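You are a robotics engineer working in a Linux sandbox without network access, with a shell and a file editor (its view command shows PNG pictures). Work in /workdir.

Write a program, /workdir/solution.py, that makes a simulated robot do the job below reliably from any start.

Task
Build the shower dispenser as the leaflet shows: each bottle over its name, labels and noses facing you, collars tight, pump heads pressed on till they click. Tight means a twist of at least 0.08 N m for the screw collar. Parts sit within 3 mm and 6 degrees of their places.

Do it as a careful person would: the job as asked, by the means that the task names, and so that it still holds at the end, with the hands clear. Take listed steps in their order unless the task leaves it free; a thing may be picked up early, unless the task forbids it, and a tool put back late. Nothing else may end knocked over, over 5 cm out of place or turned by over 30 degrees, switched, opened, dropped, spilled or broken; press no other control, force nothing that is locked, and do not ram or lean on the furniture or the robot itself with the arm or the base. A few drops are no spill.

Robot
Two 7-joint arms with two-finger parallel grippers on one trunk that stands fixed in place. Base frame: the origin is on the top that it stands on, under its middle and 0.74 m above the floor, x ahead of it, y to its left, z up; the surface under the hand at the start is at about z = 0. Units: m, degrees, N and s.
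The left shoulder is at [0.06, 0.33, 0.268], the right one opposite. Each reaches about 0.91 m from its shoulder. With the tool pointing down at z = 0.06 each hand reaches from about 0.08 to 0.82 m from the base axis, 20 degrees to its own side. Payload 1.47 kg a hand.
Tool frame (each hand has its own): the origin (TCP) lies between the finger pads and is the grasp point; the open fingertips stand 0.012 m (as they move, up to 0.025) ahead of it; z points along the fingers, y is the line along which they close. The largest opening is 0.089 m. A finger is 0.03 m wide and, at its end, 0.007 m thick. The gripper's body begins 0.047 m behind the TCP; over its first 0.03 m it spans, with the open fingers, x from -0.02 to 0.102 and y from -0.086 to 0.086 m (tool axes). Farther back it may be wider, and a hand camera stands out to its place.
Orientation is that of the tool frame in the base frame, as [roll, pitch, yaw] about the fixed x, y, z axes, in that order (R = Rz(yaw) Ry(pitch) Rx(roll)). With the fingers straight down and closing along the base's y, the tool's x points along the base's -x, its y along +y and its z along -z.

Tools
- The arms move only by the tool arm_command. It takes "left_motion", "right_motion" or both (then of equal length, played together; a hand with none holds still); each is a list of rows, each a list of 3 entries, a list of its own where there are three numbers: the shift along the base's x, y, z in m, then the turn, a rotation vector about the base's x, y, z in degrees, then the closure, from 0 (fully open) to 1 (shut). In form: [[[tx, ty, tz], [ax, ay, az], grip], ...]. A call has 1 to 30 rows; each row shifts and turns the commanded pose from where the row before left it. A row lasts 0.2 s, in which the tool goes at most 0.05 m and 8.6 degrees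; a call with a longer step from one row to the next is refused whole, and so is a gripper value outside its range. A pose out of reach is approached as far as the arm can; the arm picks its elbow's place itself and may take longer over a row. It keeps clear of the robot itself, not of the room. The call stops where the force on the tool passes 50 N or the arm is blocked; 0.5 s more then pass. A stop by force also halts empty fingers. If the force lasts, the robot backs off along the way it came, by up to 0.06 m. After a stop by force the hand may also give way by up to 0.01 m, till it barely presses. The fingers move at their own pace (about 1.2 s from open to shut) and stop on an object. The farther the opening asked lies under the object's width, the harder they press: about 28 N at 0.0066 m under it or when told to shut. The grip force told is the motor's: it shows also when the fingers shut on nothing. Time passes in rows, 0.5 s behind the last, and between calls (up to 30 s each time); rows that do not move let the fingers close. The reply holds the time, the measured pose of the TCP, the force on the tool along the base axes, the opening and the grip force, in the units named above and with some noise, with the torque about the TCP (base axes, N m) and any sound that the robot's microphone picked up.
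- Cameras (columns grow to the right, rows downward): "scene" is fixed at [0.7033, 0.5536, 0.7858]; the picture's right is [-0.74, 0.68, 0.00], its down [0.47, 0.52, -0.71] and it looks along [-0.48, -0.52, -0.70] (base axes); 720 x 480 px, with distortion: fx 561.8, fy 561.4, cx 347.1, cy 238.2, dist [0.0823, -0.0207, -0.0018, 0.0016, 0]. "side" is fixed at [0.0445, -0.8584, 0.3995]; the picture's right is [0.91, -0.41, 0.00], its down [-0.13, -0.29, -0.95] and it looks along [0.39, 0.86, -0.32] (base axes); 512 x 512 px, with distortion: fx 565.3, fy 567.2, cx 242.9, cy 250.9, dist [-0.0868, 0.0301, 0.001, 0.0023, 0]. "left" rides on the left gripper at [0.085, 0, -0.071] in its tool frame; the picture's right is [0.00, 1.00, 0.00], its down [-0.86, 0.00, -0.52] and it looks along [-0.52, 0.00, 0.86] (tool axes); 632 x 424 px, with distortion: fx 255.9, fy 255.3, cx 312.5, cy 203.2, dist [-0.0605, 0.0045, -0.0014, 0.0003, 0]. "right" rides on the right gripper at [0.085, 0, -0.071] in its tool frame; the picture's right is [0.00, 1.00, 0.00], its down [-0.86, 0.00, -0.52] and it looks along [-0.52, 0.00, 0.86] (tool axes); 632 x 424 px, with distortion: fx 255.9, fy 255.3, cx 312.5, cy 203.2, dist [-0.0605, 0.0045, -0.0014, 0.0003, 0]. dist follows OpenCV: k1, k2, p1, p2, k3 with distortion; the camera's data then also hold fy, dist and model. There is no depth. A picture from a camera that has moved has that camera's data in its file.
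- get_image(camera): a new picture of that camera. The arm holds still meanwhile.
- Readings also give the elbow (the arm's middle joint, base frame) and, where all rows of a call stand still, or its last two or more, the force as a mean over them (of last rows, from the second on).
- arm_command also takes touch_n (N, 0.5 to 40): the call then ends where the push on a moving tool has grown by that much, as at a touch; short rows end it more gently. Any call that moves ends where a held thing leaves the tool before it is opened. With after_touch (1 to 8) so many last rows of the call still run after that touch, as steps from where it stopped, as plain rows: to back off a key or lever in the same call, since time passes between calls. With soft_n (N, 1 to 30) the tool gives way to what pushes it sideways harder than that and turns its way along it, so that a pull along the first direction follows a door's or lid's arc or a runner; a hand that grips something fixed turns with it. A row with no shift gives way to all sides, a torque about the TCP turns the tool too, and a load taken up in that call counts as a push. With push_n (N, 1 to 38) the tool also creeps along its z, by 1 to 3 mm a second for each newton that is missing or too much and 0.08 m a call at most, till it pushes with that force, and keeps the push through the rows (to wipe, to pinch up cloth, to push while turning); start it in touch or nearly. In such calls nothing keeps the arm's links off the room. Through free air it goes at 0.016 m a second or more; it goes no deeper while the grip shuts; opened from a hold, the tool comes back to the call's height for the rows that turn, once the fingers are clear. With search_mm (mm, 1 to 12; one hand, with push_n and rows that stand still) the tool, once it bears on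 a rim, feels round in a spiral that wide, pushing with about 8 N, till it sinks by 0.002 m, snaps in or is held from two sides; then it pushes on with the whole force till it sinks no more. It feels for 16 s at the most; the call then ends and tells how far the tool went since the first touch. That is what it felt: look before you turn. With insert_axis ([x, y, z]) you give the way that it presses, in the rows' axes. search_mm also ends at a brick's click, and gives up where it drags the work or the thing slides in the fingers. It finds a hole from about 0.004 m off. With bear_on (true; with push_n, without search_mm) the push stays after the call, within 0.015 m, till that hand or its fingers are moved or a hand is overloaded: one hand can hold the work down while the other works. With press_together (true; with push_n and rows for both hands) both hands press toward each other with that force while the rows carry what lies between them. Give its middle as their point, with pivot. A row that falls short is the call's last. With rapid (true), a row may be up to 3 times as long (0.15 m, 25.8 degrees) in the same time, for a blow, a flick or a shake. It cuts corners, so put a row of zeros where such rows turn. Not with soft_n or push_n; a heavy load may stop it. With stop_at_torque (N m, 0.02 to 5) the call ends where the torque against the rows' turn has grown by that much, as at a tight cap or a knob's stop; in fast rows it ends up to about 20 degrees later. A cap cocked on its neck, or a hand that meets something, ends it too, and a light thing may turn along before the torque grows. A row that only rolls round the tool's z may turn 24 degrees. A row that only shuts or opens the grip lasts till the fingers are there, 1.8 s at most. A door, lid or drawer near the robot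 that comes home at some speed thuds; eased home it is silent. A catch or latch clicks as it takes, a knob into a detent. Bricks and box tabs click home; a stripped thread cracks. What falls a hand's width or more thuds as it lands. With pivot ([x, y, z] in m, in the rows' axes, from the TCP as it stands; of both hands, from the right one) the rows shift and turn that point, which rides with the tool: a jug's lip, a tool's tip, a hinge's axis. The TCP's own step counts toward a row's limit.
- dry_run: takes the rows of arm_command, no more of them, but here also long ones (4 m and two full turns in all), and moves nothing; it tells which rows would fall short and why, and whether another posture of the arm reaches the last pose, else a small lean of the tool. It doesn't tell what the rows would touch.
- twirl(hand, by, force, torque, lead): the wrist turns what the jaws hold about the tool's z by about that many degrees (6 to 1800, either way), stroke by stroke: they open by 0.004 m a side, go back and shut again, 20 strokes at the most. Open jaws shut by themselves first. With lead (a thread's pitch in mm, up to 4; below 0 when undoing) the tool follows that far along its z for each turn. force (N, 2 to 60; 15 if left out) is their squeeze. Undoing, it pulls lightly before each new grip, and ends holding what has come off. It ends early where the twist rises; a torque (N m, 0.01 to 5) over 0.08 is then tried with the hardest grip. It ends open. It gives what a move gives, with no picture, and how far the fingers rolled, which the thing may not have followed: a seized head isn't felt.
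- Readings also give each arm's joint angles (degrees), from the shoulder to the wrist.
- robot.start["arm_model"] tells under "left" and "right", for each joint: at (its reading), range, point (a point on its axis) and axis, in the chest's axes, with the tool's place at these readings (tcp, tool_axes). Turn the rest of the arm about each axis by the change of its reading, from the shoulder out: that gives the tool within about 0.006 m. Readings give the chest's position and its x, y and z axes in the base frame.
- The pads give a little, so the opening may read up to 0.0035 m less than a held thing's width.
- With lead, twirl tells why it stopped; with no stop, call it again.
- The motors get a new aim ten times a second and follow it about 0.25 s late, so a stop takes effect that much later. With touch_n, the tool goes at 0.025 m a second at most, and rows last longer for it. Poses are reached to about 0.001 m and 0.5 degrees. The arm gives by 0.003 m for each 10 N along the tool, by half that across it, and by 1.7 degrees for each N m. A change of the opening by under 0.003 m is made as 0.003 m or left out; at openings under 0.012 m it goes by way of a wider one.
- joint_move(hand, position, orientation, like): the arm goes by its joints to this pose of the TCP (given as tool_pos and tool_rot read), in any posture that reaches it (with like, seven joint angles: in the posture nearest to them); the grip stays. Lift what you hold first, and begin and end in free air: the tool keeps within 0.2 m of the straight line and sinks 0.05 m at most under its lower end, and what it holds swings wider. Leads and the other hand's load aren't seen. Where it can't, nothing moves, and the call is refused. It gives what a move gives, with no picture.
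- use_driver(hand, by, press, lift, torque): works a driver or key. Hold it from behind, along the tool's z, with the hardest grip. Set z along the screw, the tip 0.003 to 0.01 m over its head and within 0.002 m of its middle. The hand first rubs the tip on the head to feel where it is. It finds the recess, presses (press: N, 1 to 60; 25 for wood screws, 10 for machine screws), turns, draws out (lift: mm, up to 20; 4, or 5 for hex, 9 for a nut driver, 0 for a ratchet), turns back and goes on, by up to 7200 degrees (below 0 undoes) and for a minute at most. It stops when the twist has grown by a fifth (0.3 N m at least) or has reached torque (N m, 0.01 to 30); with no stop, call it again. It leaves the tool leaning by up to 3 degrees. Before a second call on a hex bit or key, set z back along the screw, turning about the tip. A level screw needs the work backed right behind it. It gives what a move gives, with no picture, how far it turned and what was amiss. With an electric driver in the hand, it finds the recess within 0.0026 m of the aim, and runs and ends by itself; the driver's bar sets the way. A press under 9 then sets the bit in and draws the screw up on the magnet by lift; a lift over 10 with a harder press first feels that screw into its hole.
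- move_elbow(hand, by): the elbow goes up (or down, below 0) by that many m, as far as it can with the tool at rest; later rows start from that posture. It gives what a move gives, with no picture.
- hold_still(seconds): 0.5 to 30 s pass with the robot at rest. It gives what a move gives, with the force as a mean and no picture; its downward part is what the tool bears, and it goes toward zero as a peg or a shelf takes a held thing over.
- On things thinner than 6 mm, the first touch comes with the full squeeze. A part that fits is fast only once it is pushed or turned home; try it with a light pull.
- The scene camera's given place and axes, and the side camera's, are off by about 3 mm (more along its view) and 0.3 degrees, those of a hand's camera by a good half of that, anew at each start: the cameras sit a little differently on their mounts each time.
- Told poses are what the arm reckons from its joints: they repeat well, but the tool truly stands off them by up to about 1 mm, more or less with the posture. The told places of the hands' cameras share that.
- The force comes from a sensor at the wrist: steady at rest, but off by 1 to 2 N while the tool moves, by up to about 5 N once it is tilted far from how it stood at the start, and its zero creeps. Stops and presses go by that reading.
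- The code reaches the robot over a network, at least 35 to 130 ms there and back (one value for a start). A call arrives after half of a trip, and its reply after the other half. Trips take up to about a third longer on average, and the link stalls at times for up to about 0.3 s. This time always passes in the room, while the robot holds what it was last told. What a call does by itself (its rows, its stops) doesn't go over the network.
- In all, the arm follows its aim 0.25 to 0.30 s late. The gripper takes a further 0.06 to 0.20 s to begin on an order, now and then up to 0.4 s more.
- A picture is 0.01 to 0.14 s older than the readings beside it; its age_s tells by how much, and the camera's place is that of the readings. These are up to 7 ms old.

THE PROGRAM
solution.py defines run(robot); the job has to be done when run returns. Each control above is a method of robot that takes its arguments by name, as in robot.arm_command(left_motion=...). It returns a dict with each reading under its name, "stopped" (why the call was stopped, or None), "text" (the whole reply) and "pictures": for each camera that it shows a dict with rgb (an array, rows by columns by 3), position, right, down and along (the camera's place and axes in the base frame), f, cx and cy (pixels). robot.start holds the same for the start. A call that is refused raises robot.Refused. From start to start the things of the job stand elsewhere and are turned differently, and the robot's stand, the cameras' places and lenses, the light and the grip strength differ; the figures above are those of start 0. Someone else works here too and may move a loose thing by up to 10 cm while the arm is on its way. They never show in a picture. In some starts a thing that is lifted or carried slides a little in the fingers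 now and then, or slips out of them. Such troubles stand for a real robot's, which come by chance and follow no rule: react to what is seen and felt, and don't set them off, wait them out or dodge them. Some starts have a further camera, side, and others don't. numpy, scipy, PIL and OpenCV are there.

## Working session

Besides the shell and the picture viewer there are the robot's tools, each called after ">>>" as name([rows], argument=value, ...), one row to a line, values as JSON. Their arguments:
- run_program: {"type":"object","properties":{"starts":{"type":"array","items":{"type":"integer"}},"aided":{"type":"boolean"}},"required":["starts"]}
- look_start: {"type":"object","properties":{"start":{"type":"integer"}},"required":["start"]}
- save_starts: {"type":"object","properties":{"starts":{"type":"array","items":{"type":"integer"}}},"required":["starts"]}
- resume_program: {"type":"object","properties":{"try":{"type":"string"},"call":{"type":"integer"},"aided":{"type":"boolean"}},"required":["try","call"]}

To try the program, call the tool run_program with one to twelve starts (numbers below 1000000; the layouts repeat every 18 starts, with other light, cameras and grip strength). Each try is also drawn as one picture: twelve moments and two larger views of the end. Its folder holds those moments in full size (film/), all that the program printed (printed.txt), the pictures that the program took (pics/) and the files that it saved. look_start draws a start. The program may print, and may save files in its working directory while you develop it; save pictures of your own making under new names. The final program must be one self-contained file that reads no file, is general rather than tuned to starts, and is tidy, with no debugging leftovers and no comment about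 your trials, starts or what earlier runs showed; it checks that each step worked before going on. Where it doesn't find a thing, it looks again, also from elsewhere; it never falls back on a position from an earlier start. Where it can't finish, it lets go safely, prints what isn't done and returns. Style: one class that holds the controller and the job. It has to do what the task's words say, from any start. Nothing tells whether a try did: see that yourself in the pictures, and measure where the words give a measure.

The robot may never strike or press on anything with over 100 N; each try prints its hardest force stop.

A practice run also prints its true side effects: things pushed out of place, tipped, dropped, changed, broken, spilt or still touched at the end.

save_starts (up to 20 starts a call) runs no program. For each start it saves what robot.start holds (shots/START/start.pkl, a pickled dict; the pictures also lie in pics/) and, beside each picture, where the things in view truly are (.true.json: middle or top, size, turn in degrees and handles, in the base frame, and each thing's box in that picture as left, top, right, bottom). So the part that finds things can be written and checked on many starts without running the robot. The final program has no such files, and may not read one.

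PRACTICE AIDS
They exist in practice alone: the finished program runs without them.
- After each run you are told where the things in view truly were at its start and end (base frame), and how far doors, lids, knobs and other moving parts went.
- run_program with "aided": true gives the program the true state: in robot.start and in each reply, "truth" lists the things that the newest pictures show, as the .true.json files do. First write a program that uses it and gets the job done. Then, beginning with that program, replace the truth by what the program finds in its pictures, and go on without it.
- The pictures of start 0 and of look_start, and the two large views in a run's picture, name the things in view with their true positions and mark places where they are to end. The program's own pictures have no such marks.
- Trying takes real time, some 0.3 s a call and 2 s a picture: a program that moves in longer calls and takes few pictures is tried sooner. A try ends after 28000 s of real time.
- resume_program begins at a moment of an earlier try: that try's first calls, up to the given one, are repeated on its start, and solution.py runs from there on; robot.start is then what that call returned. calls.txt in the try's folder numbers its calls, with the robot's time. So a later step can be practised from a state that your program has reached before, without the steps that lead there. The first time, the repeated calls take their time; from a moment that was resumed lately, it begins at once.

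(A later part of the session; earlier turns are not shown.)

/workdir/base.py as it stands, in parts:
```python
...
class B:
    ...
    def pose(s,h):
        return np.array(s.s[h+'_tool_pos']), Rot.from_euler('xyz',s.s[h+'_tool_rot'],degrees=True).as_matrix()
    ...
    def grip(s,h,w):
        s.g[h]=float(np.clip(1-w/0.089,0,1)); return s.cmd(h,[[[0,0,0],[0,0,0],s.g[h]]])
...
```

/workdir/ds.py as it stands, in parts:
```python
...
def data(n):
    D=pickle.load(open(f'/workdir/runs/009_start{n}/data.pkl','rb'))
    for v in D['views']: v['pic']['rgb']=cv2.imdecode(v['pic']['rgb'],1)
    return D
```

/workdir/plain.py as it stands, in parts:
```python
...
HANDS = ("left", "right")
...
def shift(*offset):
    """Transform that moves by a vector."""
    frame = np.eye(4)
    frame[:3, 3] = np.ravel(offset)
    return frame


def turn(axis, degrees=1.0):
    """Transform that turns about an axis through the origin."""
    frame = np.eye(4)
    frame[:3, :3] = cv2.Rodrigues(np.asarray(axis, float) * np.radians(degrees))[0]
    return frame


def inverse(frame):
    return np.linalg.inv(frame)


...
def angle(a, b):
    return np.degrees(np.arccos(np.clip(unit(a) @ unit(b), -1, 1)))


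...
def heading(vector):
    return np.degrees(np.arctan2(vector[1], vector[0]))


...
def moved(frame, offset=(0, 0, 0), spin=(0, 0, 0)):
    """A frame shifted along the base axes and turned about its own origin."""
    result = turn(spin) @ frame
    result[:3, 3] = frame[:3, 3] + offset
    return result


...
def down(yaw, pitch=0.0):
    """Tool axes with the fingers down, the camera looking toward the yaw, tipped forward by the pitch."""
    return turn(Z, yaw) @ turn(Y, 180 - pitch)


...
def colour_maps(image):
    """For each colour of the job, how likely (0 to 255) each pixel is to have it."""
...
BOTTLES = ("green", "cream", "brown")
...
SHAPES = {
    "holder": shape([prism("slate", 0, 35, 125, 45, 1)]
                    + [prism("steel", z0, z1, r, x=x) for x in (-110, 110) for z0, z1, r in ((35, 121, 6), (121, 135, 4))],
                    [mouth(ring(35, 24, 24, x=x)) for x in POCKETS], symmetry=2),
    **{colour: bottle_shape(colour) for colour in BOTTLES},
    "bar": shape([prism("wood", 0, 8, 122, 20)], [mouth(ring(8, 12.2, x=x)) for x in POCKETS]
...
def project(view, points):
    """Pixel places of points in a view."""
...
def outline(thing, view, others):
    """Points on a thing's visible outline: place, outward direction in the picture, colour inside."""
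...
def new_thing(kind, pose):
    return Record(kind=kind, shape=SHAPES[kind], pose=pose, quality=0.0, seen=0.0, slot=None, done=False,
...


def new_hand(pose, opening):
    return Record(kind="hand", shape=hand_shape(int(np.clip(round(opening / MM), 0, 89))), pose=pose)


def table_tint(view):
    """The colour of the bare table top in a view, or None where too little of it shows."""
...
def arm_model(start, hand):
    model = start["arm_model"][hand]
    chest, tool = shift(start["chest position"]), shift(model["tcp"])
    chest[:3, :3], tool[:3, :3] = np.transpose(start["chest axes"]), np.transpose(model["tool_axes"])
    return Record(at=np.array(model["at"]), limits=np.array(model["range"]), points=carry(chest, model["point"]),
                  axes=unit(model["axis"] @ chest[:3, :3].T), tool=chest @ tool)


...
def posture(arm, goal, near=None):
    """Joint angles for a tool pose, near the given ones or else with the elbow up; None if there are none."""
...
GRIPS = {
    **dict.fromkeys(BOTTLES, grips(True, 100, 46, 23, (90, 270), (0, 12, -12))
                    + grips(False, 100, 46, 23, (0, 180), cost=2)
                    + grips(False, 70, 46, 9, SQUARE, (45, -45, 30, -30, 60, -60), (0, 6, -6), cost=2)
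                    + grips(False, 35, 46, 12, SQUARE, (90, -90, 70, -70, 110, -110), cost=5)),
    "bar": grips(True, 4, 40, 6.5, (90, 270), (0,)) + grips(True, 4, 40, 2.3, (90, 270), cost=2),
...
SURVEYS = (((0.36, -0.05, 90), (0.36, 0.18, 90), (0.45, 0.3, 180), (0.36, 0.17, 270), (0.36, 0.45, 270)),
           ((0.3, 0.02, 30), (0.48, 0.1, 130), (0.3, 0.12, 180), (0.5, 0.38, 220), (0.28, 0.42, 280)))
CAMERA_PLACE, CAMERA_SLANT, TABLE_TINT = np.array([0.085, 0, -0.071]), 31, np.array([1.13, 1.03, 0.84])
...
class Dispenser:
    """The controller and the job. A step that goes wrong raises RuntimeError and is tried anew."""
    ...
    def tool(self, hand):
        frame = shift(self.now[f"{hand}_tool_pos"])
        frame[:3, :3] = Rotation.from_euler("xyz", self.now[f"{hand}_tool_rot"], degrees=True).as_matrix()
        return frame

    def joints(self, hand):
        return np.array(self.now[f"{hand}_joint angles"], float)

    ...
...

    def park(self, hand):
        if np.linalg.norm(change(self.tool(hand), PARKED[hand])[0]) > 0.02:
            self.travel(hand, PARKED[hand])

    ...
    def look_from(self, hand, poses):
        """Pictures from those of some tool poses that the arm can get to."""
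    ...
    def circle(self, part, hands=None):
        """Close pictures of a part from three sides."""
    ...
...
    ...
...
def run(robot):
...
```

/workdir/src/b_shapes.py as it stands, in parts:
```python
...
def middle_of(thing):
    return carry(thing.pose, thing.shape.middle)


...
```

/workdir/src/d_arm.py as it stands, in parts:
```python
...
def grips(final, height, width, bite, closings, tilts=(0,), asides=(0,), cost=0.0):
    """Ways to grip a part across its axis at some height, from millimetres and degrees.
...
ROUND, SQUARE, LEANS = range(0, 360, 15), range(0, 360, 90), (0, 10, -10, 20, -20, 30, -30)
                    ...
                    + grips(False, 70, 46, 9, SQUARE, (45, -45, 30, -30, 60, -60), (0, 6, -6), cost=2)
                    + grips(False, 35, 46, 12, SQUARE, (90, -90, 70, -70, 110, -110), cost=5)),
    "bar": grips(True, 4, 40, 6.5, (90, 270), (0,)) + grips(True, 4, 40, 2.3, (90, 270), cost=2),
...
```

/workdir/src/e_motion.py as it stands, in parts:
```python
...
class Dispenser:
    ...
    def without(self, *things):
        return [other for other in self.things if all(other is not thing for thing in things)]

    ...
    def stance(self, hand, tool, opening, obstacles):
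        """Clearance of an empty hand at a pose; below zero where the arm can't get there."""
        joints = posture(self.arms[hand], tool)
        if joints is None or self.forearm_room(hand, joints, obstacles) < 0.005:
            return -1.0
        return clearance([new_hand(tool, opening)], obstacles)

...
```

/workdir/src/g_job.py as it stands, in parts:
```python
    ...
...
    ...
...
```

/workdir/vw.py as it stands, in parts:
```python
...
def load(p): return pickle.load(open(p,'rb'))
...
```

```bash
        plumb = new_thing(part.kind, upright(part.pose @ pivot) @ inverse(pivot))
        if angle(plumb.pose[:3, 2], part.pose[:3, 2]) < 0.12 / part.shape.radius:
            quality = fit([plumb], views, self.without(part), [spread(5, 5, 5, 0.05, 0.05, 10)], (3, 2, 2))[0]
            if quality > 0.92 * part.quality:
                part.pose = plumb.pose

    def read_label(self, bottle, views):
        """Finds the labelled face of a standing bottle; tells whether that is sure."""
        hand, views, yaw = views[0].hand, list(views), heading(bottle.pose[:3, 0])
        options = [self.outlook(hand, bottle, yaw + side, 52, 0.19) or self.outlook(hand, bottle, yaw + side + 25, 48, 0.19)
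                   or self.outlook(hand, bottle, yaw + side - 25, 48, 0.19) for side in SQUARE]
        for option in sorted(filter(None, options), key=lambda o: o.roll * -np.sign(self.joints(hand)[6])):
            if face_forward(bottle, views, self.without(bottle), 2.5):
                break
            views += self.look_from(hand, [option.pose])
        return face_forward(bottle, views, self.without(bottle))

    def check(self, thing, views, prior, reaches=(6, 4, 3, 2, 2), least=0.17):
        """Measures a thing anew, which has to be about where it was."""
        again = new_thing(thing.kind, thing.pose)
        if fit([again], views, self.without(thing), [prior], reaches)[0] < least:
            raise RuntimeError(f"the {thing.kind} isn't where it was")
        self.move(thing, again.pose)

    def check_load(self, hand, views):
        """Measures how a part sits in the fingers; it may have slid or turned in them."""
        load, tool, trials = self.loads[hand], self.tool(hand), []
        part, spin = load.thing, 6 if load.thing.kind == "head" else 0.5
        for slide in (None, 0, 0.004, 0.008, 0.013):
            thing = new_thing(part.kind, moved(part.pose, -(slide or 0) * Z))
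            prior = spread(0.6, 0.3, 0.6, 0.5, 1.5, spin) if slide is None else spread(3, 0.4, 3, 0.7, 6, spin)
            thing.quality = fit([thing], views, self.without(part), [prior], (5, 4, 3, 2, 2) if slide is None else (10, 7, 5, 3, 2, 2), tool)[0]
            trials.append((thing.quality * (1.15 if slide is None else 1), thing.pose))
        quality, part.pose = max(trials, key=lambda trial: trial[0])
        load.offset = inverse(tool) @ part.pose
        return quality

E
cat > src/g_job.py <<'E'
    # Handling

    def ways_to_grip(self, part, slot):
        """The best way to take up a part: best so that it can be fitted at once."""
        options, best = [], None
        for rank, hand in enumerate(self.hands_for(middle_of(part))):
            for grip in GRIPS[part.kind]:
                tool = part.pose @ grip.frame
                tilt = angle(tool[:3, 2], -Z)
                if tilt < 62:
                    options.append((grip.cost + rank + tilt / 25 + 3 * abs(tool[2, 1]) + 4 * (not grip.final), hand, grip))
        for cost, hand, grip in sorted(options, key=lambda option: option[0]):
            if best and best.cost <= cost:
                break
            way = self.approach(hand, part, grip)
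            if way is None:
                continue
            way.cost += cost
            offset = inverse(grip.frame)
            if best and best.cost <= way.cost:
                continue
            if grip.final and part.sure and self.seating(hand, part, offset, slot) is not None:
                best = way
            elif part.kind in BOTTLES and self.free_place(hand, part, offset) is not None or (
                    part.kind not in BOTTLES and self.meeting(hand, part, offset, slot)):
                way.cost, way.final = way.cost + 4 * grip.final, False
                best = way if best is None or way.cost < best.cost else best
        if best is None:
            raise RuntimeError(f"there is no way to grip a {part.kind}")
        return best

    def approach(self, hand, part, grip):
        """How wide the jaws can open on their way to a grip, and how tight that gets; None if too tight."""
        tool, others = part.pose @ grip.frame, self.without(part)
        closed = self.stance(hand, tool, grip.width, others)
        if closed < 0.002 or self.stance(hand, tool @ shift(0, 0, -0.07), grip.width + 0.02, self.things) < 0.006:
            return None
        for spare in (0.024, 0.016, 0.01, 0.006):
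            poses = [new_hand(tool @ shift(0, 0, -back), grip.width + spare) for back in (0, 0.015, 0.03, 0.05)]
            room = min(closed, clearance(poses, others))
            if room > 0.002 and min(gap([part], carry(pose.pose, pose.shape.skin)).min() for pose in poses) > 0.0015:
                return Record(hand=hand, grip=grip, opening=grip.width + spare, final=grip.final,
                              cost=max(0.006 - room, 0) / 0.003 + (0.024 - spare) / 0.012)
        return None

    def take(self, part, way):
        """Grips a part where it lies and lifts it clear."""
        hand = way.hand
        self.park(partner(hand))
        self.travel(hand, part.pose @ way.grip.frame @ shift(0, 0, -0.07))
        self.jaws(hand, way.opening)
        self.check(part, [self.picture(hand)], spread(0.7, 0.7, 0.3, 0.1, 0.1, 1), (4, 3, 2, 2), 0.45 * part.quality)
        self.close_on(hand, part, way)
        rise = ENTRIES["pump"][0] if part.kind == "pump" else 0.025
        self.glide(hand, moved(self.tool(hand), rise * Z), 0.01)

    def close_on(self, hand, part, way):
        goal = part.pose @ way.grip.frame
        self.glide(hand, goal @ shift(0, 0, -0.06))
        bumped = self.lower(hand, goal) and np.linalg.norm(change(self.tool(hand), goal)[0]) > 0.003
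        if not bumped:
            self.jaws(hand, 0)
        if bumped or not -0.005 < self.opening(hand) - way.grip.width < 0.003:
            self.jaws(hand, way.opening)
            self.glide(hand, goal @ shift(0, 0, -0.07), 0.01)
            raise RuntimeError(f"the {hand} hand didn't get hold of a {part.kind}")
        offset = inverse(self.tool(hand)) @ part.pose
        offset[1, 3] -= (offset @ way.grip.contact)[1, 3]
        self.loads[hand] = Record(thing=part, offset=offset, final=way.final, width=way.grip.width)

    def let_go(self, hand):
        """Opens the jaws and draws them off what they held."""
        load = self.loads.pop(hand)
        self.jaws(hand, load.width + 0.01)
        self.glide(hand, self.tool(hand) @ shift(0, 0, -0.07 if load.thing.kind in BOTTLES else -0.045), 0.008)

    def free_place(self, hand, part, offset):
        """A pose on the bare table in which a hand can stand a part up."""
        others = self.without(part)
        spots = np.stack(np.meshgrid(np.arange(0.18, 0.47, 0.02), np.arange(-0.52, 0.53, 0.02), 0.004), -1).reshape(-1, 3)
        room = gap(others, spots, 0.09) - np.linalg.norm(part.shape.corners[:, :2], axis=1).max()
        merit = room - 0.15 * abs(np.linalg.norm(spots - self.arms[hand].points[0] * (1, 1, 0), axis=1) - 0.3)
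        for index in [index for index in np.argsort(-merit) if room[index] > 0.012][:60:3]:
            for yaw in range(0, 360, 30):
                pose = shift(*spots[index, :2], 0) @ turn(Z, yaw)
                tool = pose @ inverse(offset)
                if tool[2, 2] < -0.45 and min(self.stance(hand, tool, 0.06, others) + 0.015 * (part.kind not in BOTTLES),
                                              self.stance(hand, tool @ shift(0, 0, -0.07), 0.089, others),
                                              self.stance(hand, moved(tool, 0.1 * Z), 0.06, others)) > 0.016:
                    return pose
        return None

    def set_down(self, hand):
        """Stands what a hand holds on a free place of the table."""
        load = self.loads[hand]
        place = self.free_place(hand, load.thing, load.offset)
        if place is None:
            raise RuntimeError(f"there is no room to set the {load.thing.kind} down")
        self.travel(hand, moved(place, 0.04 * Z) @ inverse(load.offset))
        self.check_load(hand, [self.picture(hand)])
        self.glide(hand, moved(place, 0.025 * Z) @ inverse(load.offset))
        self.lower(hand, moved(place, -0.006 * Z) @ inverse(load.offset), 4)
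        self.let_go(hand)

    def meeting(self, giver, part, offset, slot):
        """Where and how the other hand can take a part over so as to fit it."""
        taker, others = partner(giver), self.without(part)
        for grip in sorted((grip for grip in GRIPS[part.kind] if grip.final), key=lambda g: g.cost - g.frame[2, 2] * -9):
            hands = new_hand(inverse(offset), 0.04), new_hand(grip.frame, grip.width + 0.016)
            if gap(hands[:1], carry(hands[1].pose, hands[1].shape.skin)).min() < 0.0025 or (
                    self.seating(taker, part, inverse(grip.frame), slot) is None):
                continue
            across = along((0, 0, 0), Y if giver == "right" else -Y) @ inverse(
                along((0, 0, 0), hands[0].pose[:3, 2] - hands[1].pose[:3, 2]))
            for place, roll in itertools.product(MEETING_PLACES, range(0, 360, 30)):
                pose = shift(place) @ turn(Y, roll) @ across
                tools = pose @ inverse(offset), pose @ grip.frame
                if max(tool[2, 2] for tool in tools) < 0.2 and all(
                        self.stance(hand, tool @ shift(0, 0, -back), 0.05, others) > 0.022
                        for hand, tool in zip((giver, taker), tools) for back in (0, 0.07)):
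                    return Record(pose=pose, grip=grip, opening=grip.width + 0.016, final=True)
        return None

    def hand_over(self, giver, slot):
        """Passes a part to the other hand, which takes it the right way up."""
        taker, load = partner(giver), self.loads[giver]
        part = load.thing
        self.check_load(giver, [self.picture(giver)])
        way = self.meeting(giver, part, load.offset, slot)
        if way is None:
            raise RuntimeError(f"the hands can't pass the {part.kind} over")
        self.travel(giver, way.pose @ inverse(load.offset))
        self.travel(taker, part.pose @ way.grip.frame @ shift(0, 0, -0.07))
        self.jaws(taker, way.opening)
        self.check_load(giver, [self.picture(hand) for hand in HANDS])
        self.close_on(taker, part, way)
        self.let_go(giver)
        self.park(giver)

    def fetch(self, part, slot):
        """Gets a part into a hand that can fit it; returns that hand."""
        for _ in range(6):
            hand = next((hand for hand, load in self.loads.items() if load.thing is part), None)
            if hand is None:
                self.study(part)
                self.take(part, self.ways_to_grip(part, slot))
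            elif self.loads[hand].final and self.seating(hand, part, self.loads[hand].offset, slot) is not None:
                return hand
            elif part.kind in BOTTLES + ("bar",):
                self.set_down(hand)
            else:
                self.hand_over(hand, slot)
        raise RuntimeError(f"no hand gets a good grip on a {part.kind}")

    # The job

    def seated(self, kind, slot):
        return next((thing for thing in self.things if thing.kind == kind and thing.slot == slot), None)

    def support(self, kind, slot):
        """The thing that a part is centred on."""
        return self.seated({"pump": BOTTLES[slot], "collar": "pump", "head": "pump"}.get(kind), slot) or self.holder

    def seat(self, kind, slot):
        """The pose in which a part comes to rest."""
        pose, support = self.holder.pose @ shift(POCKETS[slot] * MM, 0, SEATS[kind]), self.support(kind, slot)
        if support is not self.holder:
            pose[:2, 3] = carry(support.pose, (SEATS[kind] - support.pose[2, 3]) * Z)[:2]
        return pose

    def seating(self, hand, part, offset, slot):
        """How a hand has to turn a part about its axis to fit it; None if it can't."""
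        seat, others = self.seat(part.kind, slot), self.without(part)
        turns = [turn(Z, yaw) for yaw in range(0, 360, {0: 15, 2: 180}.get(part.shape.symmetry, 360))]
        width = GRIPS[part.kind][0].width + 0.01
        for spin in sorted(turns, key=lambda spin: (seat @ spin @ inverse(offset))[0, 0]):
            tool = seat @ spin @ inverse(offset)
            if tool[2, 2] < -0.7 and self.stance(hand, tool, width, others) > 0.001 and all(
                    self.stance(hand, moved(tool, (ENTRIES[part.kind][0] + more) * Z), width, others) > 0.004 for more in (0, 0.04)):
                return spin
        return None

    def turn_holder(self):
        """Slides the holder round on the table till its names face the robot."""
        for _ in range(7):
            if abs(wrap(heading(self.holder.pose[:3, 0]) - FACING)) < 2.5 or any(t.slot is not None for t in self.things):
                return
            self.slide_holder(slide_path(self.holder, self.without(self.holder)))
        raise RuntimeError("the holder doesn't face the robot")

    def holder_grip(self, path):
        """The hand and the grip on a wall between the pockets that get farthest along a path, and how far."""
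        best, others = None, self.without(self.holder)
        for hand, x, yaw in itertools.product(self.hands_for(middle_of(self.holder)), (-0.033, 0.033), (90, 270)):
            frame, count = shift(x, 0, 0.044) @ down(yaw), 0
            joints = posture(self.arms[hand], self.holder.pose @ frame)
            for pose in [self.holder.pose] + path if joints is not None else ():
                joints = posture(self.arms[hand], pose @ frame, joints)
                if joints is None or self.forearm_room(hand, joints, others) < 0.005 or clearance(
                        [new_hand(moved(pose @ frame, rise * Z), 0.034) for rise in (0, 0.04)], others) < 0.008:
                    break
                count += 1
            if count > 1 and (best is None or count - 1 > best[2]):
                best = hand, frame, count - 1
        if best is None:
            raise RuntimeError("there is no way to grip the holder")
        return best

    def slide_holder(self, path):
        """Slides the holder along a path as far as one grip goes, bearing half of its weight."""
        holder = self.holder
        hand, frame, count = self.holder_grip(path)
        self.park(partner(hand))
        self.travel(hand, moved(holder.pose @ frame, 0.14 * Z))
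        self.jaws(hand, 0.034)
        self.check(holder, [self.picture(hand)], spread(2, 2, 0.05, 0.02, 0.02, 1), least=0.25)
        try:
            self.glide(hand, moved(holder.pose @ frame, 0.13 * Z))
            self.glide(hand, moved(holder.pose @ frame, 0.04 * Z), 0.01)
            if self.lower(hand, holder.pose @ frame):
                raise RuntimeError("the fingers don't enter the holder's pockets")
            idle = self.force(hand)[2]
            self.jaws(hand, 0)
            if abs(self.opening(hand) - 0.017) > 0.004:
                raise RuntimeError("the fingers didn't get hold of the holder")
            goals = path[:count]
            for first in list(range(0, count, 6)) + [count - 1] * 2:
                borne = idle - self.force(hand)[2]
                steps = [(np.clip(8 - borne, -10, 10) * 0.0003 * Z, np.zeros(3))]
                grip = inverse(holder.pose) @ self.tool(hand)
                for start, end in itertools.pairwise([holder.pose] + goals[first:first + 6]):
                    offset, spin = change(start @ grip, end @ grip)
                    steps += [(offset / 3, spin / 3)] * 3
                self.rows(hand, steps)
                holder.pose = upright(self.tool(hand) @ inverse(grip))
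                holder.pose[2, 3] = 0
                self.check(holder, [self.picture(hand)], spread(3, 3, 0.05, 0.02, 0.02, 10), (16, 12, 9, 6, 4, 3, 2))
                if np.linalg.norm(change(holder.pose, goals[-1])[1]) < 1 and first + 6 >= count:
                    break
        finally:
            self.jaws(hand, 0.03)
            self.glide(hand, moved(self.tool(hand), 0.13 * Z), 0.01)
        self.check(holder, self.circle(holder, [hand]), LEVEL, least=0.25)

    def insert(self, hand, slot):
        """Lowers the held part into its place, aiming by the hand's camera and then by feel."""
        load = self.loads[hand]
        part, entries = load.thing, ENTRIES[load.thing.kind]
        spin = self.seating(hand, part, load.offset, slot)

        def aim(height):
            return moved(self.seat(part.kind, slot) @ spin, height * Z) @ inverse(load.offset)

        self.park(partner(hand))
        self.travel(hand, aim(entries[0] + 0.015))
        for attempt in range(3):
            for entry in entries:
                for _ in range(3):
                    views = [self.picture(hand)]
                    self.check_load(hand, views)
                    self.check(self.support(part.kind, slot), views, spread(1, 1, 0.1, 0.05, 0.05, 0.3))
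                    offset, twisted = change(self.tool(hand), aim(entry))
                    if np.linalg.norm(offset) < 0.002 and np.linalg.norm(twisted) < 2:
                        break
                    self.glide(hand, moved(aim(entry), max(-offset[2], 0) * Z), 0.005)
                    self.lower(hand, aim(entry))
                self.glide(hand, aim(entry))
                if entry != entries[-1] and self.lower(hand, aim(entries[-1]), 3):
                    break
            else:
                self.lower(hand, aim(-0.004))
                if part.pose[2, 3] > SEATS[part.kind] + 0.0025:
                    self.stay(hand, 5, push_n=9, search_mm=4, insert_axis=[0, 0, -1])
                if part.pose[2, 3] < SEATS[part.kind] + 0.0025:
                    part.slot = slot
                    if part.kind == "head":
                        part.done = self.push_home(hand)
                    self.let_go(hand)
                    part.pose = self.seat(part.kind, slot) @ spin
                    return
            self.glide(hand, moved(self.tool(hand), (SEATS[part.kind] + entries[0] - part.pose[2, 3]) * Z), 0.005)
        load.final = False
        raise RuntimeError(f"a {part.kind} doesn't go into its place")

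    def push_home(self, hand):
        """Presses down till something clicks."""
        for force in (20, 30, 38, 38):
            self.stay(hand, 10, push_n=force, insert_axis=[0, 0, -1])
            if "click" in self.now["text"]:
                return True
        return False

    def over(self, part, height, opening):
        """Takes the nearer hand, fingers down, over a seated part and measures the part; returns the hand."""
        for hand, yaw in itertools.product(self.hands_for(middle_of(part)), (0, 20, -20, 180)):
            goal = shift(part.pose[:3, 3] + height * Z) @ down(yaw)
            if self.stance(hand, goal, opening, self.things) > 0.004:
                self.park(partner(hand))
                self.travel(hand, goal)
                self.jaws(hand, opening)
                return hand
        raise RuntimeError(f"no hand gets over a {part.kind}")

    def tighten(self, collar):
        """Screws a collar down till the twist rises with the collar at the end of its thread."""
        hand = self.over(collar, 0.07, 0.044)
        self.check(collar, [self.picture(hand)], spread(0.7, 0.7, 2, 0.5, 0.5, 1))
        goal = self.tool(hand)
        goal[:3, 3] = collar.pose[:3, 3] + (0.006 + fingertip(0.032)) * Z
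        try:
            self.glide(hand, moved(goal, 0.035 * Z))
            if self.lower(hand, goal):
                raise RuntimeError("the fingers don't get round a collar")
            for _ in range(3):
                self.call("twirl", hand, dict(hand=hand, by=1300, force=15, torque=0.15, lead=3))
                twisted = "twist" in (self.now["stopped"] or "")
                if self.now["stopped"]:
                    break
        finally:
            self.jaws(hand, 0.044)
            self.glide(hand, moved(self.tool(hand), 0.05 * Z), 0.008)
        collar.pose[2, 3] = COLLAR_TIGHT
        self.check(collar, [self.picture(hand)], spread(0.5, 0.5, 6, 0.5, 0.5, 1), (12, 9, 6, 4, 3, 2))
        if not twisted or collar.pose[2, 3] > COLLAR_TIGHT + 0.002:
            raise RuntimeError("a collar didn't come tight")

    def press(self, head):
        """Presses a head on with the shut fingertips till it clicks."""
        hand = self.over(head, 0.065, 0)
        self.lower(hand, moved(self.tool(hand), -0.035 * Z))
        clicked = self.push_home(hand)
        self.glide(hand, moved(self.tool(hand), 0.04 * Z), 0.008)
        if not clicked:
            raise RuntimeError("a head didn't click")

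    def do_step(self, kind, slot):
        part = self.seated(kind, slot)
        if part is None:
            held = [load.thing for load in self.loads.values()]
            loose = [thing for thing in held or self.things if thing.kind == kind and thing.slot is None]
            if not loose:
                raise RuntimeError(f"a {kind} wasn't found")
            part = min(loose, key=lambda thing: (thing.failures, np.linalg.norm(middle_of(thing) - middle_of(self.holder))))
            part.failures += 1
            self.insert(self.fetch(part, slot), slot)
        if kind == "collar" and not part.done:
            self.tighten(part)
        if kind == "head" and not part.done:
            self.press(part)
        part.done = True

    def run(self):
        left, failures, lost = list(STEPS), 0, True
        while left and failures < 3:
            try:
                if lost:
                    self.survey()
                    self.turn_holder()
                self.do_step(*left[0])
                left, failures, lost = left[1:], 0, False
            except RuntimeError as trouble:
                print(f"Trouble: {trouble}.")
                failures, lost = failures + 1, True
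        for hand in HANDS:
            self.rise(hand)
            self.park(hand)
        print("Not done: " + ", ".join(f"{kind} {slot + 1}" for kind, slot in left) if left else "The dispenser is built.")


def run(robot):
    Dispenser(robot).run()
E
python - <<'E'
s=open('/workdir/src/e_motion.py').read()
s=s.replace('''    def travel(self, hand, goal):
        """Takes the tool to a pose through free air, no higher than it has to."""
        joints, obstacles = posture(self.arms[hand], goal), self.obstacles(hand)
        if joints is None:
            raise RuntimeError(f"a pose is out of the {hand} arm's reach")
        starts = list(self.shafts(hand, self.tool(hand), self.joints(hand), obstacles))
        ends = list(self.shafts(hand, goal, joints, obstacles))
''','''    def travel(self, hand, goal, needed=True):
        """Takes the tool to a pose through free air, no higher than it has to; tells whether it got there."""
        joints, obstacles = posture(self.arms[hand], goal), self.obstacles(hand)
        starts = list(self.shafts(hand, self.tool(hand), self.joints(hand), obstacles))
        ends = [] if joints is None else list(self.shafts(hand, goal, joints, obstacles))
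''')
s=s.replace('''                    return
                break
        raise RuntimeError(f"the {hand} arm finds no free way")
''','''                    return True
                break
        if needed:
            raise RuntimeError(f"the {hand} arm finds no free way")
        return False
''')
s=s.replace('''    def park(self''','''    def rise(self, hand):
        """Lifts the tool straight up, over all that stands on the table."""
        lack = 0.33 - self.tool(hand)[2, 3]
        if lack > 0.005:
            self.glide(hand, moved(self.tool(hand), lack * Z), 0.015)

    def park(self''')
s=s.replace("COLLAR_TIGHT, HEAD_HOME","MEETING_PLACES = ((0.33, 0, 0.3), (0.4, 0, 0.33), (0.3, 0, 0.38))\nCOLLAR_TIGHT, HEAD_HOME")
open('/workdir/src/e_motion.py','w').write(s)

s=open('/workdir/src/c_search.py').read()
s=s.replace("quality=0.0, slot=None, done=False, failures=0)","quality=0.0, seen=0.0, slot=None, done=False,\n                  sure=kind not in BOTTLES, failures=0)")
s=s.replace('''def views_of(''','''def stored_poses(kind, things):
    """Where the boards keep the pumps and the bar."""
    if kind == "pump":
        return [t.pose @ shift(x, 0.07, 0.13) for t in things if t.kind == "pump board" for x in (-0.055, 0, 0.055)]
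    return [t.pose @ shift(0, y, 0.016) for t in things if (kind, t.kind) == ("bar", "bottle board") for y in (-0.045, 0.045)]


def views_of(''')
open('/workdir/src/c_search.py','w').write(s)

s=open('/workdir/src/b_shapes.py').read()
s=s.replace('''def gap(things''','''def blocked(eye, points, things):
    """Which points some things hide from an eye."""
    hidden = np.zeros(len(points), bool)
    for thing in things:
        frame = inverse(thing.pose)
        for piece in thing.shape.solids:
            hidden |= pierce(piece, carry(frame, eye), (points - eye) @ frame[:3, :3].T) < 0.99
    return hidden


def gap(things''')
open('/workdir/src/b_shapes.py','w').write(s)

s=open('/workdir/src/c_print.py').read()
a=s.index("        clear = np.ones(points"); b=s.index("        clear = ndimage.minimum_filter")
s=s[:a]+s[b:]
s=s.replace("clear = ndimage.minimum_filter(clear, 15)","clear = ndimage.minimum_filter(~blocked(eye, points.reshape(-1, 3), others + view.arms).reshape(points.shape[:2]), 15)")
s=s.replace("def face_forward(thing, views, others):","def face_forward(thing, views, others, margin=1.55):").replace("first > 1.6 * second","first > margin * second")
open('/workdir/src/c_print.py','w').write(s)
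E
cat > mk.sh <<'E'
# sh mk.sh [final|extra.py] : builds solution.py (with dev logging unless 'final')
cd /workdir
cat src/a_geom.py src/b_colour.py src/b_shapes.py src/c_fit.py src/c_search.py src/c_print.py src/d_arm.py src/e_motion.py src/f_see.py src/g_job.py > plain.py
if [ "$1" = final ]; then cp plain.py solution.py; else cat plain.py dev.py $1 > solution.py; fi
python -c "import ast;ast.parse(open('/workdir/solution.py').read())" && wc -l plain.py
E
cat > dev.py <<'E'


# ---- development logging (not part of the final program)
import pickle, time, traceback, copy, os
np.set_printoptions(linewidth=200, precision=1, suppress=True)
KIND={'slate holder':'holder','square green bottle':'green','square cream bottle':'cream','square brown bottle':'brown','locking bar':'bar','dip-tube pump':'pump','screw collar':'collar','pump head':'head','dispenser leaflet':'leaflet','pump board':'pump board','bottle board':'bottle board'}
class Spy:
    def __init__(s, robot):
        s.r=robot; s.start=robot.start; s.Refused=robot.Refused; s.truth=[]; s.n=0; s.t=0; s.f=open('log.txt','w'); s.depth=0; s.shot=None
    def log(s,*a):
        print(f'{s.n:4d} {s.t:5.0f} '+' '*s.depth+' '.join(str(x) for x in a),file=s.f,flush=True)
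    def __getattr__(s,name):
        def go(**k):
            s.n+=1
            try: r=getattr(s.r,name)(**k)
            except s.Refused as e:
                s.log('REFUSED',name,str(e)[:200]); raise
            if name=='get_image':
                T=r.get('truth') or []; s.truth=T['things'] if isinstance(T,dict) else T; s.shot=r['pictures'][k['camera']]['rgb']
            elif name!='dry_run':
                s.t=r['time']; h=k.get('hand') or ('left' if 'left_motion' in k else 'right')
                extra=[l for l in r['text'].split('\n') if l and not l.startswith(('left','right','chest','time','stopped','truth'))]
                opt={a:b for a,b in k.items() if a not in('left_motion','right_motion','hand','position','orientation','like','insert_axis')}
                s.log('.',name[:5],h[0],opt or '','p',np.array(r[h+'_tool_pos'])*1e3,'F',np.array(r[h+'_force']),'o %.1f'%(r[h+'_opening']*1e3),(r['stopped'] or '')[:90],' | '.join(extra)[:300])
            return r
        return go
def show(t,spy=None):
    s=f'{t.kind} {middle_of(t)*1e3} y{heading(t.pose[:3,0]):.1f} t{angle(t.pose[:3,2],Z):.1f} q{t.quality:.2f}'
    c=[o for o in (spy.truth if spy else []) if KIND.get(o['name'])==t.kind and 'centre' in o]
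    if c:
        o=min(c,key=lambda o:np.linalg.norm(middle_of(t)-o['centre']))
        s+=f" ERR {(middle_of(t)-o['centre'])*1e3} dy{wrap(heading(t.pose[:3,0])-o.get('yaw',0)) if t.shape.symmetry else 0:.1f} truetilt {o.get('tilt')}"
    return s
def brief(a,spy=None):
    if isinstance(a,Record) and hasattr(a,'quality'): return show(a,spy)
    if isinstance(a,Record) and hasattr(a,'grip'): return f"way({getattr(a,'hand','')} fin={a.final} open={a.opening:.3f} cost={getattr(a,'cost',0):.1f} dir={a.grip.frame[:3,2]*10})"
    if isinstance(a,(str,int,bool)): return str(a)
    if isinstance(a,float): return f'{a:.3f}'
    return ''
class Dev(Dispenser):
    def picture(s,hand):
        v=Dispenser.picture(s,hand); v.n=s.robot.n; v.truth=s.robot.truth; os.makedirs('views',exist_ok=True)
        d={k:x for k,x in vars(v).items() if k not in('maps','image','arms')}
        d.update(jpg=cv2.imencode('.png',s.robot.shot)[1],tool=s.tool(hand),open=s.opening(hand),tint=np.median(s.tints[hand] or [TABLE_TINT],axis=0),
                 arms=[(a.kind,a.pose,s.opening(hand if i==0 else partner(hand))) for i,a in enumerate(v.arms)],state=state(s))
        pickle.dump(d,open(f'views/{v.n}.pkl','wb')); s.robot.log('. picture',hand[0]); return v
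def state(s):
    ix=lambda t:next((i for i,o in enumerate(s.things) if o is t),None)
    return dict(things=[{k:copy.copy(x) for k,x in vars(t).items() if k!='shape'} for t in s.things],holder=ix(s.holder),trims=dict(s.trims),tints=copy.deepcopy(s.tints),closure=dict(s.closure),
                loads={h:{**vars(l),'thing':ix(l.thing)} for h,l in s.loads.items()},surveys=s.surveys,calibrated=s.calibrated,now={k:x for k,x in s.now.items() if k not in('pictures','text','truth')})
def traced(name):
    f=getattr(Dispenser,name)
    def g(s,*a,**k):
        spy=s.robot; t0=time.process_time(); quiet=name in('check','check_load','adopt','settle','read_label','ways_to_grip','holder_grip','push_home')
        if not quiet: spy.log('>',name,*[x for x in map(brief,a) if x]); pickle.dump(state(s),open(f'state_{name}.pkl','wb'))
        before=[(x.pose.copy()) for x in a if isinstance(x,Record) and hasattr(x,'quality')]
        if name=='check_load': before=[s.loads[a[0]].offset.copy()]
        spy.depth+=1
        try: r=f(s,*a,**k)
        except RuntimeError as e:
            if not hasattr(e,'told'): e.told=1; spy.log('!!',name,e); pickle.dump(state(s),open(f'state_fail{spy.n}.pkl','wb'))
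            raise
        finally: spy.depth-=1
        cpu=f'cpu{time.process_time()-t0:.0f}'
        if name=='check_load': l=s.loads[a[0]]; d=change(before[0],l.offset); spy.log('<',name,f'q{r:.2f} d',d[0]*1e3,d[1],show(l.thing,spy))
        elif name=='check': d=change(before[0],a[0].pose); spy.log('<',name,'d',d[0]*1e3,d[1],f'q{LASTQ[0]:.2f}',show(a[0],spy))
        elif name in('calibrate','find_things'): spy.log('<',name,cpu,*[f'{h} {change(np.eye(4),t)[0]*1e3} {change(np.eye(4),t)[1]*10}' for h,t in s.trims.items()])
        elif name in('study','adopt','read_label','tighten'): spy.log('<',name,cpu,show(a[0],spy),r if r is not None else '')
        elif name in('ways_to_grip','push_home'): spy.log('<',name,cpu,brief(r))
        elif name=='holder_grip': spy.log('<',name,cpu,r[0],r[2],'of',len(a[0]),'end',a[0][-1][:2,3]*1e3)
        return r
    setattr(Dev,name,g)
for name in 'survey find_things adopt calibrate study read_label check check_load ways_to_grip take set_down hand_over holder_grip slide_holder insert push_home tighten press do_step'.split():
    if hasattr(Dispenser,name): traced(name)
LASTQ=[0]; _fit=fit
def fit(*a,**k):
    r=_fit(*a,**k); LASTQ[0]=r[0]; return r
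def run(robot):
    spy=Spy(robot); t0=time.time()
    try: Dev(spy).run()
    except Exception:
        spy.log('CRASH',traceback.format_exc()); print(traceback.format_exc()[-500:])
    spy.log('END real %.0f cpu %.0f'%(time.time()-t0,time.process_time()))
E
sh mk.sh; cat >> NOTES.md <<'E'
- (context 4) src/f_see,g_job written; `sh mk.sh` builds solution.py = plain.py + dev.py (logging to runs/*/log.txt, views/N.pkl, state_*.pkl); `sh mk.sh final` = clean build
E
```

```text
1580 plain.py
```

```bash
cd /workdir && cat > core.py <<'E'
exec(open('/workdir/plain.py').read())
import pickle
np.set_printoptions(linewidth=200,precision=1,suppress=True)
KIND={'slate holder':'holder','square green bottle':'green','square cream bottle':'cream','square brown bottle':'brown','locking bar':'bar','dip-tube pump':'pump','screw collar':'collar','pump head':'head','dispenser leaflet':'leaflet','pump board':'pump board','bottle board':'bottle board'}
def mkview(v):
    p=v['pic']; cam=shift(p['position']); cam[:3,:3]=Rotation.from_matrix(np.array([p['right'],p['down'],p['along']]).T).as_matrix()
    tool=shift(v['pose'][0]); tool[:3,:3]=v['pose'][1]
    return Record(maps={},rgb=p['rgb'],image=cv2.GaussianBlur(p['rgb'].astype(np.float32),(0,0),.6),told=cam,camera=cam,inward=inverse(cam),focal=np.array([p['f'],p['fy']]),centre=np.array([p['cx'],p['cy']]),dist=np.array(p['dist'],float),hand=v.get('hand'),tool=tool,tag=v.get('tag'),
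       arms=[new_hand(tool,v['open'])])
def truthings(T):
    out=[]
    for t in T:
        if t['name'] not in KIND: continue
        k=KIND[t['name']]; s=SHAPES[k]
        o=new_thing(k,shift(t['centre'])@turn(Z,t['yaw'])@shift(-s.middle)); vars(o).update(tilt=t['tilt'],centre=np.array(t['centre']),yaw=t['yaw']); out.append(o)
    return out
def draw(view,things,others,c,half,size=300,rot=True,col=(255,0,255)):
    uv=project(view,np.array(c)); k=2*half/size
    M=np.array([[k,0,uv[0]-half],[0,k,uv[1]-half]])
    im=cv2.warpAffine(np.ascontiguousarray(view.rgb[:,:,::-1]),M,(size,size),flags=cv2.INTER_CUBIC|cv2.WARP_INVERSE_MAP)
    for t in things:
        P,N,C=outline(t,view,[o for o in others if o is not t]+view.arms)
        for p in (project(view,P)-uv+half)/k: cv2.circle(im,(int(p[0]*16),int(p[1]*16)),14,col,-1,cv2.LINE_AA,4)
    return im[::-1,::-1].copy() if rot else im
def fitted(n):
    D=pickle.load(open(f'/workdir/runs/009_start{n}/data.pkl','rb')); T=truthings(D['truth']); F=pickle.load(open(f'/workdir/v/fit{n}.pkl','rb'))
    for t,p,q in zip(T,F['poses'],F['q']): t.pose=p; t.q=q
    return T,F
def labelled(n):
    import ds
    D=ds.data(n); V=[mkview(v) for v in D['views']]; T,F=fitted(n)
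    for v in V: v.camera=v.told@F['trims'][v.hand]; v.inward=inverse(v.camera)
    for h in HANDS:
        tint=np.median([t for t in (table_tint(v) for v in V[:10] if v.hand==h) if t is not None],axis=0)
        for v in V:
            if v.hand==h: v.image*=np.array([1.13,1.03,0.84])/tint
    return V,T
def things_of(st):
    T=[Record(**t,shape=SHAPES[t['kind']]) for t in st['things']]; return T
def view(run,n):
    d=pickle.load(open(f'/workdir/runs/{run}/views/{n}.pkl','rb')); v=Record(**d); v.rgb=cv2.imdecode(v.jpg,1)
    v.image=cv2.GaussianBlur(v.rgb.astype(np.float32),(0,0),.6); v.maps=colour_maps(v.image*(TABLE_TINT/v.tint).astype(np.float32))
    v.arms=[new_hand(p,o) if k=='hand' else new_thing(k,p) for k,p,o in v.arms]; v.things=things_of(v.state); return v
E
cat > mock.py <<'E'
import sys,time
from core import *
class Fake:
    class Refused(Exception): pass
    def __init__(s):
        s.start=pickle.load(open('/workdir/shots/0/start.pkl','rb')); s.now=dict(s.start); s.arms={h:arm_model(s.start,h) for h in HANDS}; s.t=0
    def put(s,h,T,j):
        s.now=dict(s.now); s.now[h+'_tool_pos']=T[:3,3].copy(); s.now[h+'_tool_rot']=Rotation.from_matrix(T[:3,:3]).as_euler('xyz',degrees=True); s.now[h+'_joint angles']=j; s.now['stopped']=None; s.now['text']='click'
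    def tool(s,h):
        T=shift(s.now[h+'_tool_pos']); T[:3,:3]=Rotation.from_euler('xyz',s.now[h+'_tool_rot'],degrees=True).as_matrix(); return T
    def arm_command(s,**k):
        h='left' if 'left_motion' in k else 'right'; T=s.tool(h); j=np.array(s.now[h+'_joint angles'],float)
        for o,sp,g in k[h+'_motion']:
            T=moved(T,o,sp); j2=posture(s.arms[h],T,j); s.t+=.2
            if j2 is None: print('   (glide out of reach)',h,T[:3,3]*1e3,j)
            else: j=j2
        s.put(h,T,j); s.now[h+'_opening']=max(.089*(1-g),s.width); s.t+=.7; return s.now
    def joint_move(s,hand,position,orientation,like):
        T=shift(position); T[:3,:3]=Rotation.from_euler('xyz',orientation,degrees=True).as_matrix(); s.t+=1+abs(np.array(like)-s.now[hand+'_joint angles']).max()/55; s.put(hand,T,np.array(like)); return s.now
    def twirl(s,**k): s.now['stopped']='twist'; s.t+=60; return s.now
    width=0
class M(Dispenser):
    def picture(s,h): s.robot.t+=2; return Record(hand=h)
    def check(s,*a,**k): pass
    def check_load(s,*a,**k): pass
    def survey(s):
        if s.surveys: raise SystemError('resurvey')
        for h in HANDS: s.rise(h)
        for k in (0,1):
          for hand, side in zip(HANDS, (1, -1)): assert len(s.look_from(hand, [shift(x, side * y, .36) @ down(side * yaw) for x, y, yaw in SURVEYS[k]]))==5
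        s.park('right'); s.things+=s.T; s.holder=[t for t in s.T if t.kind=='holder'][0]; s.surveys=1
        for h in HANDS: s.circle(s.holder,[h])
    def study(s,p): s.circle(p); p.sure=p.kind not in BOTTLES or p.pose[2,2]>.9
    def close_on(s,h,p,w): s.robot.width=w.grip.width; Dispenser.close_on(s,h,p,w); s.robot.width=0; s.robot.width=min(w.grip.width,.013)
    def let_go(s,h):
        Dispenser.let_go(s,h)
    def slide_holder(s,path):
        s.robot.width=.017; h,f,c=s.holder_grip(path); s.say+=f' H{h[0]}{c}/{len(path)}'; Dispenser.slide_holder(s,path); s.robot.width=0
    def ways_to_grip(s,p,slot):
        t0=time.time(); w=Dispenser.ways_to_grip(s,p,slot); s.say+=f" {p.kind[:2]}{w.hand[0].upper()}{w.cost:.0f}"+('' if w.final else '*')+(f'[{time.time()-t0:.0f}s]' if time.time()-t0>3 else ''); return w
    def set_down(s,h):
        p=s.loads[h].thing; Dispenser.set_down(s,h); p.pose[2,3]=0
if __name__=='__main__':
  for n in map(int,sys.argv[1:]):
    m=M(Fake()); m.T=fitted(n)[0]; m.say=''; t0=time.time()
    try: m.run()
    except SystemError: pass
    print(n,m.say,f'sim {m.robot.t:.0f} cpu {time.time()-t0:.0f}',flush=True)
E
timeout 500 python mock.py 22 2>&1 | tail -20
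```

```text
Trouble: there is no way to grip a cream.
22  Hl2/2 grL0 sim 265 cpu 5
```

```bash
cd /workdir && cat > t1.py <<'E'
from mock import *
m=M(Fake()); m.T=fitted(22)[0]; m.say=''
try: m.run()
except SystemError: pass
for t in m.things: print(t.kind,middle_of(t)*1e3,'%.0f %.0f'%(heading(t.pose[:3,0]),angle(t.pose[:3,2],Z)))
p=[t for t in m.things if t.kind=='cream'][0]
for g in GRIPS['cream']:
    tool=p.pose@g.frame
    if angle(tool[:3,2],-Z)<62:
        o=m.without(p); w=m.approach('left',p,g)
        print(g.final,'%.0f'%angle(tool[:3,2],-Z),'%.1f'%(m.stance('left',tool,g.width,o)*1e3),w and w.opening,w and m.free_place('left',p,inverse(g.frame)) is not None)
E
python t1.py 2>&1 | head -60
```

```text
Trouble: there is no way to grip a cream.
column [ 60.1 330.1 200. ] 0 0
column [  59.9 -329.9  200. ] 0 0
mast [ 40.  -0. 400.] 0 0
holder [371.2 -70.1  67.5] -90 0
green [371.2  -4.1  81.5] -90 0
cream [456.4 287.1  22.9] 53 90
brown [442.  213.3  67.2] 9 0
bar [265. 240.  20.] -90 2
pump [ 390.4 -276.7   88.1] -90 2
pump [ 390.3 -330.5   88.3] -91 0
pump [ 389.6 -385.7   88. ] -88 1
collar [ 338.4 -245.1   19. ] 77 1
head [ 265.8 -170.    10.3] 6 2
collar [ 320.7 -330.3   19. ] -89 2
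head [ 245.7 -351.3   18.1] -117 3
collar [ 262.  -436.8   15.3] 165 19
head [ 169.6 -230.5   11.2] -5 177
leaflet [573.4 -77.8 135.6] -91 1
pump board [ 320.3 -330.6   64.4] -90 0
bottle board [310.2 239.8   8.1] -90 0
False 45 -19.9 None None
False 45 -20.9 None None
False 45 -17.0 None None
False 60 -1000.0 None None
False 60 -1000.0 None None
False 60 -1000.0 None None
False 30 -20.2 None None
False 30 -21.3 None None
False 30 -21.7 None None
False 45 -5.7 None None
False 45 -9.9 None None
False 45 -21.1 None None
False 60 -1000.0 None None
False 60 -1000.0 None None
False 60 -1000.0 None None
False 30 -20.0 None None
False 30 -20.7 None None
False 30 -19.6 None None
False 0 10.2 0.07 False
False 20 -3.1 None None
False 20 6.4 0.07 False
False 0 10.4 0.07 False
False 20 -6.7 None None
False 20 6.4 0.07 False
```

```bash
cd /workdir && python - <<'E'
s=open('src/d_arm.py').read()
s=s.replace("+ grips(False, 35, 46, 12, SQUARE, (90, -90, 70, -70, 110, -110), cost=5)),","+ grips(False, 82, 46, 12, SQUARE, (70, -70, 80, -80, 90, -90), cost=4)),")
open('src/d_arm.py','w').write(s)
s=open('src/g_job.py').read()
s=s.replace("if tool[2, 2] < -0.45 and min(","if tool[2, 2] < 0.1 and min(")
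open('src/g_job.py','w').write(s)
E
sh mk.sh; (timeout 550 python mock.py 22 23 24 28 29 2>&1 | tail -20) & (timeout 550 python mock.py 30 31 32 33 35 2>&1 | tail -20); wait
```

```text
1580 plain.py
Trouble: there is no way to grip a cream.
22  Hl2/2 grL0 sim 265 cpu 4
Trouble: the right arm finds no free way.
23  Hl17/17 grL0 crL0 brL0 baR2 sim 408 cpu 6
Trouble: there is no way to grip a collar.
24  Hl13/13 grL0 crL0 brL7* brL0 baL0 puR1 puR0 puR0 coL2 coL2 sim 1003 cpu 16
Trouble: there is no way to grip a green.
28  sim 152 cpu 3
<string>:860: UserWarning: Gimbal lock detected. Setting third angle to zero since it is not possible to uniquely determine all angles.
Trouble: there is no way to grip a bar.
29  Hl7/7 grL10*[14s] grL0 crL1 brL0 sim 435 cpu 20
Trouble: there is no way to grip a collar.
30  Hl24/24 grL0 crL0 brL0 baL0 puR1 puR1 puR1 coL2 coL3 sim 973 cpu 17
Trouble: there is no way to grip a collar.
31  Hl16/16 grL0 crL0 brL0 baL0 puR1 puR0 puR0 sim 664 cpu 10
The dispenser is built.
32  Hl15/15 grL7* grL0 crL0 brL8*[6s] brL0 baL0 puR0 puR0 puR0 coL3 coL2 coL2 heL2 heL1 heL1 sim 1365 cpu 28
Trouble: there is no way to grip a bar.
33  grL0 crL0 brL0 sim 341 cpu 5
Trouble: there is no way to grip a collar.
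35  Hl4/4 grL0 crL0 brL0 baL0 puR1 puR0 puR1 coL3 coL2 sim 933 cpu 15
```

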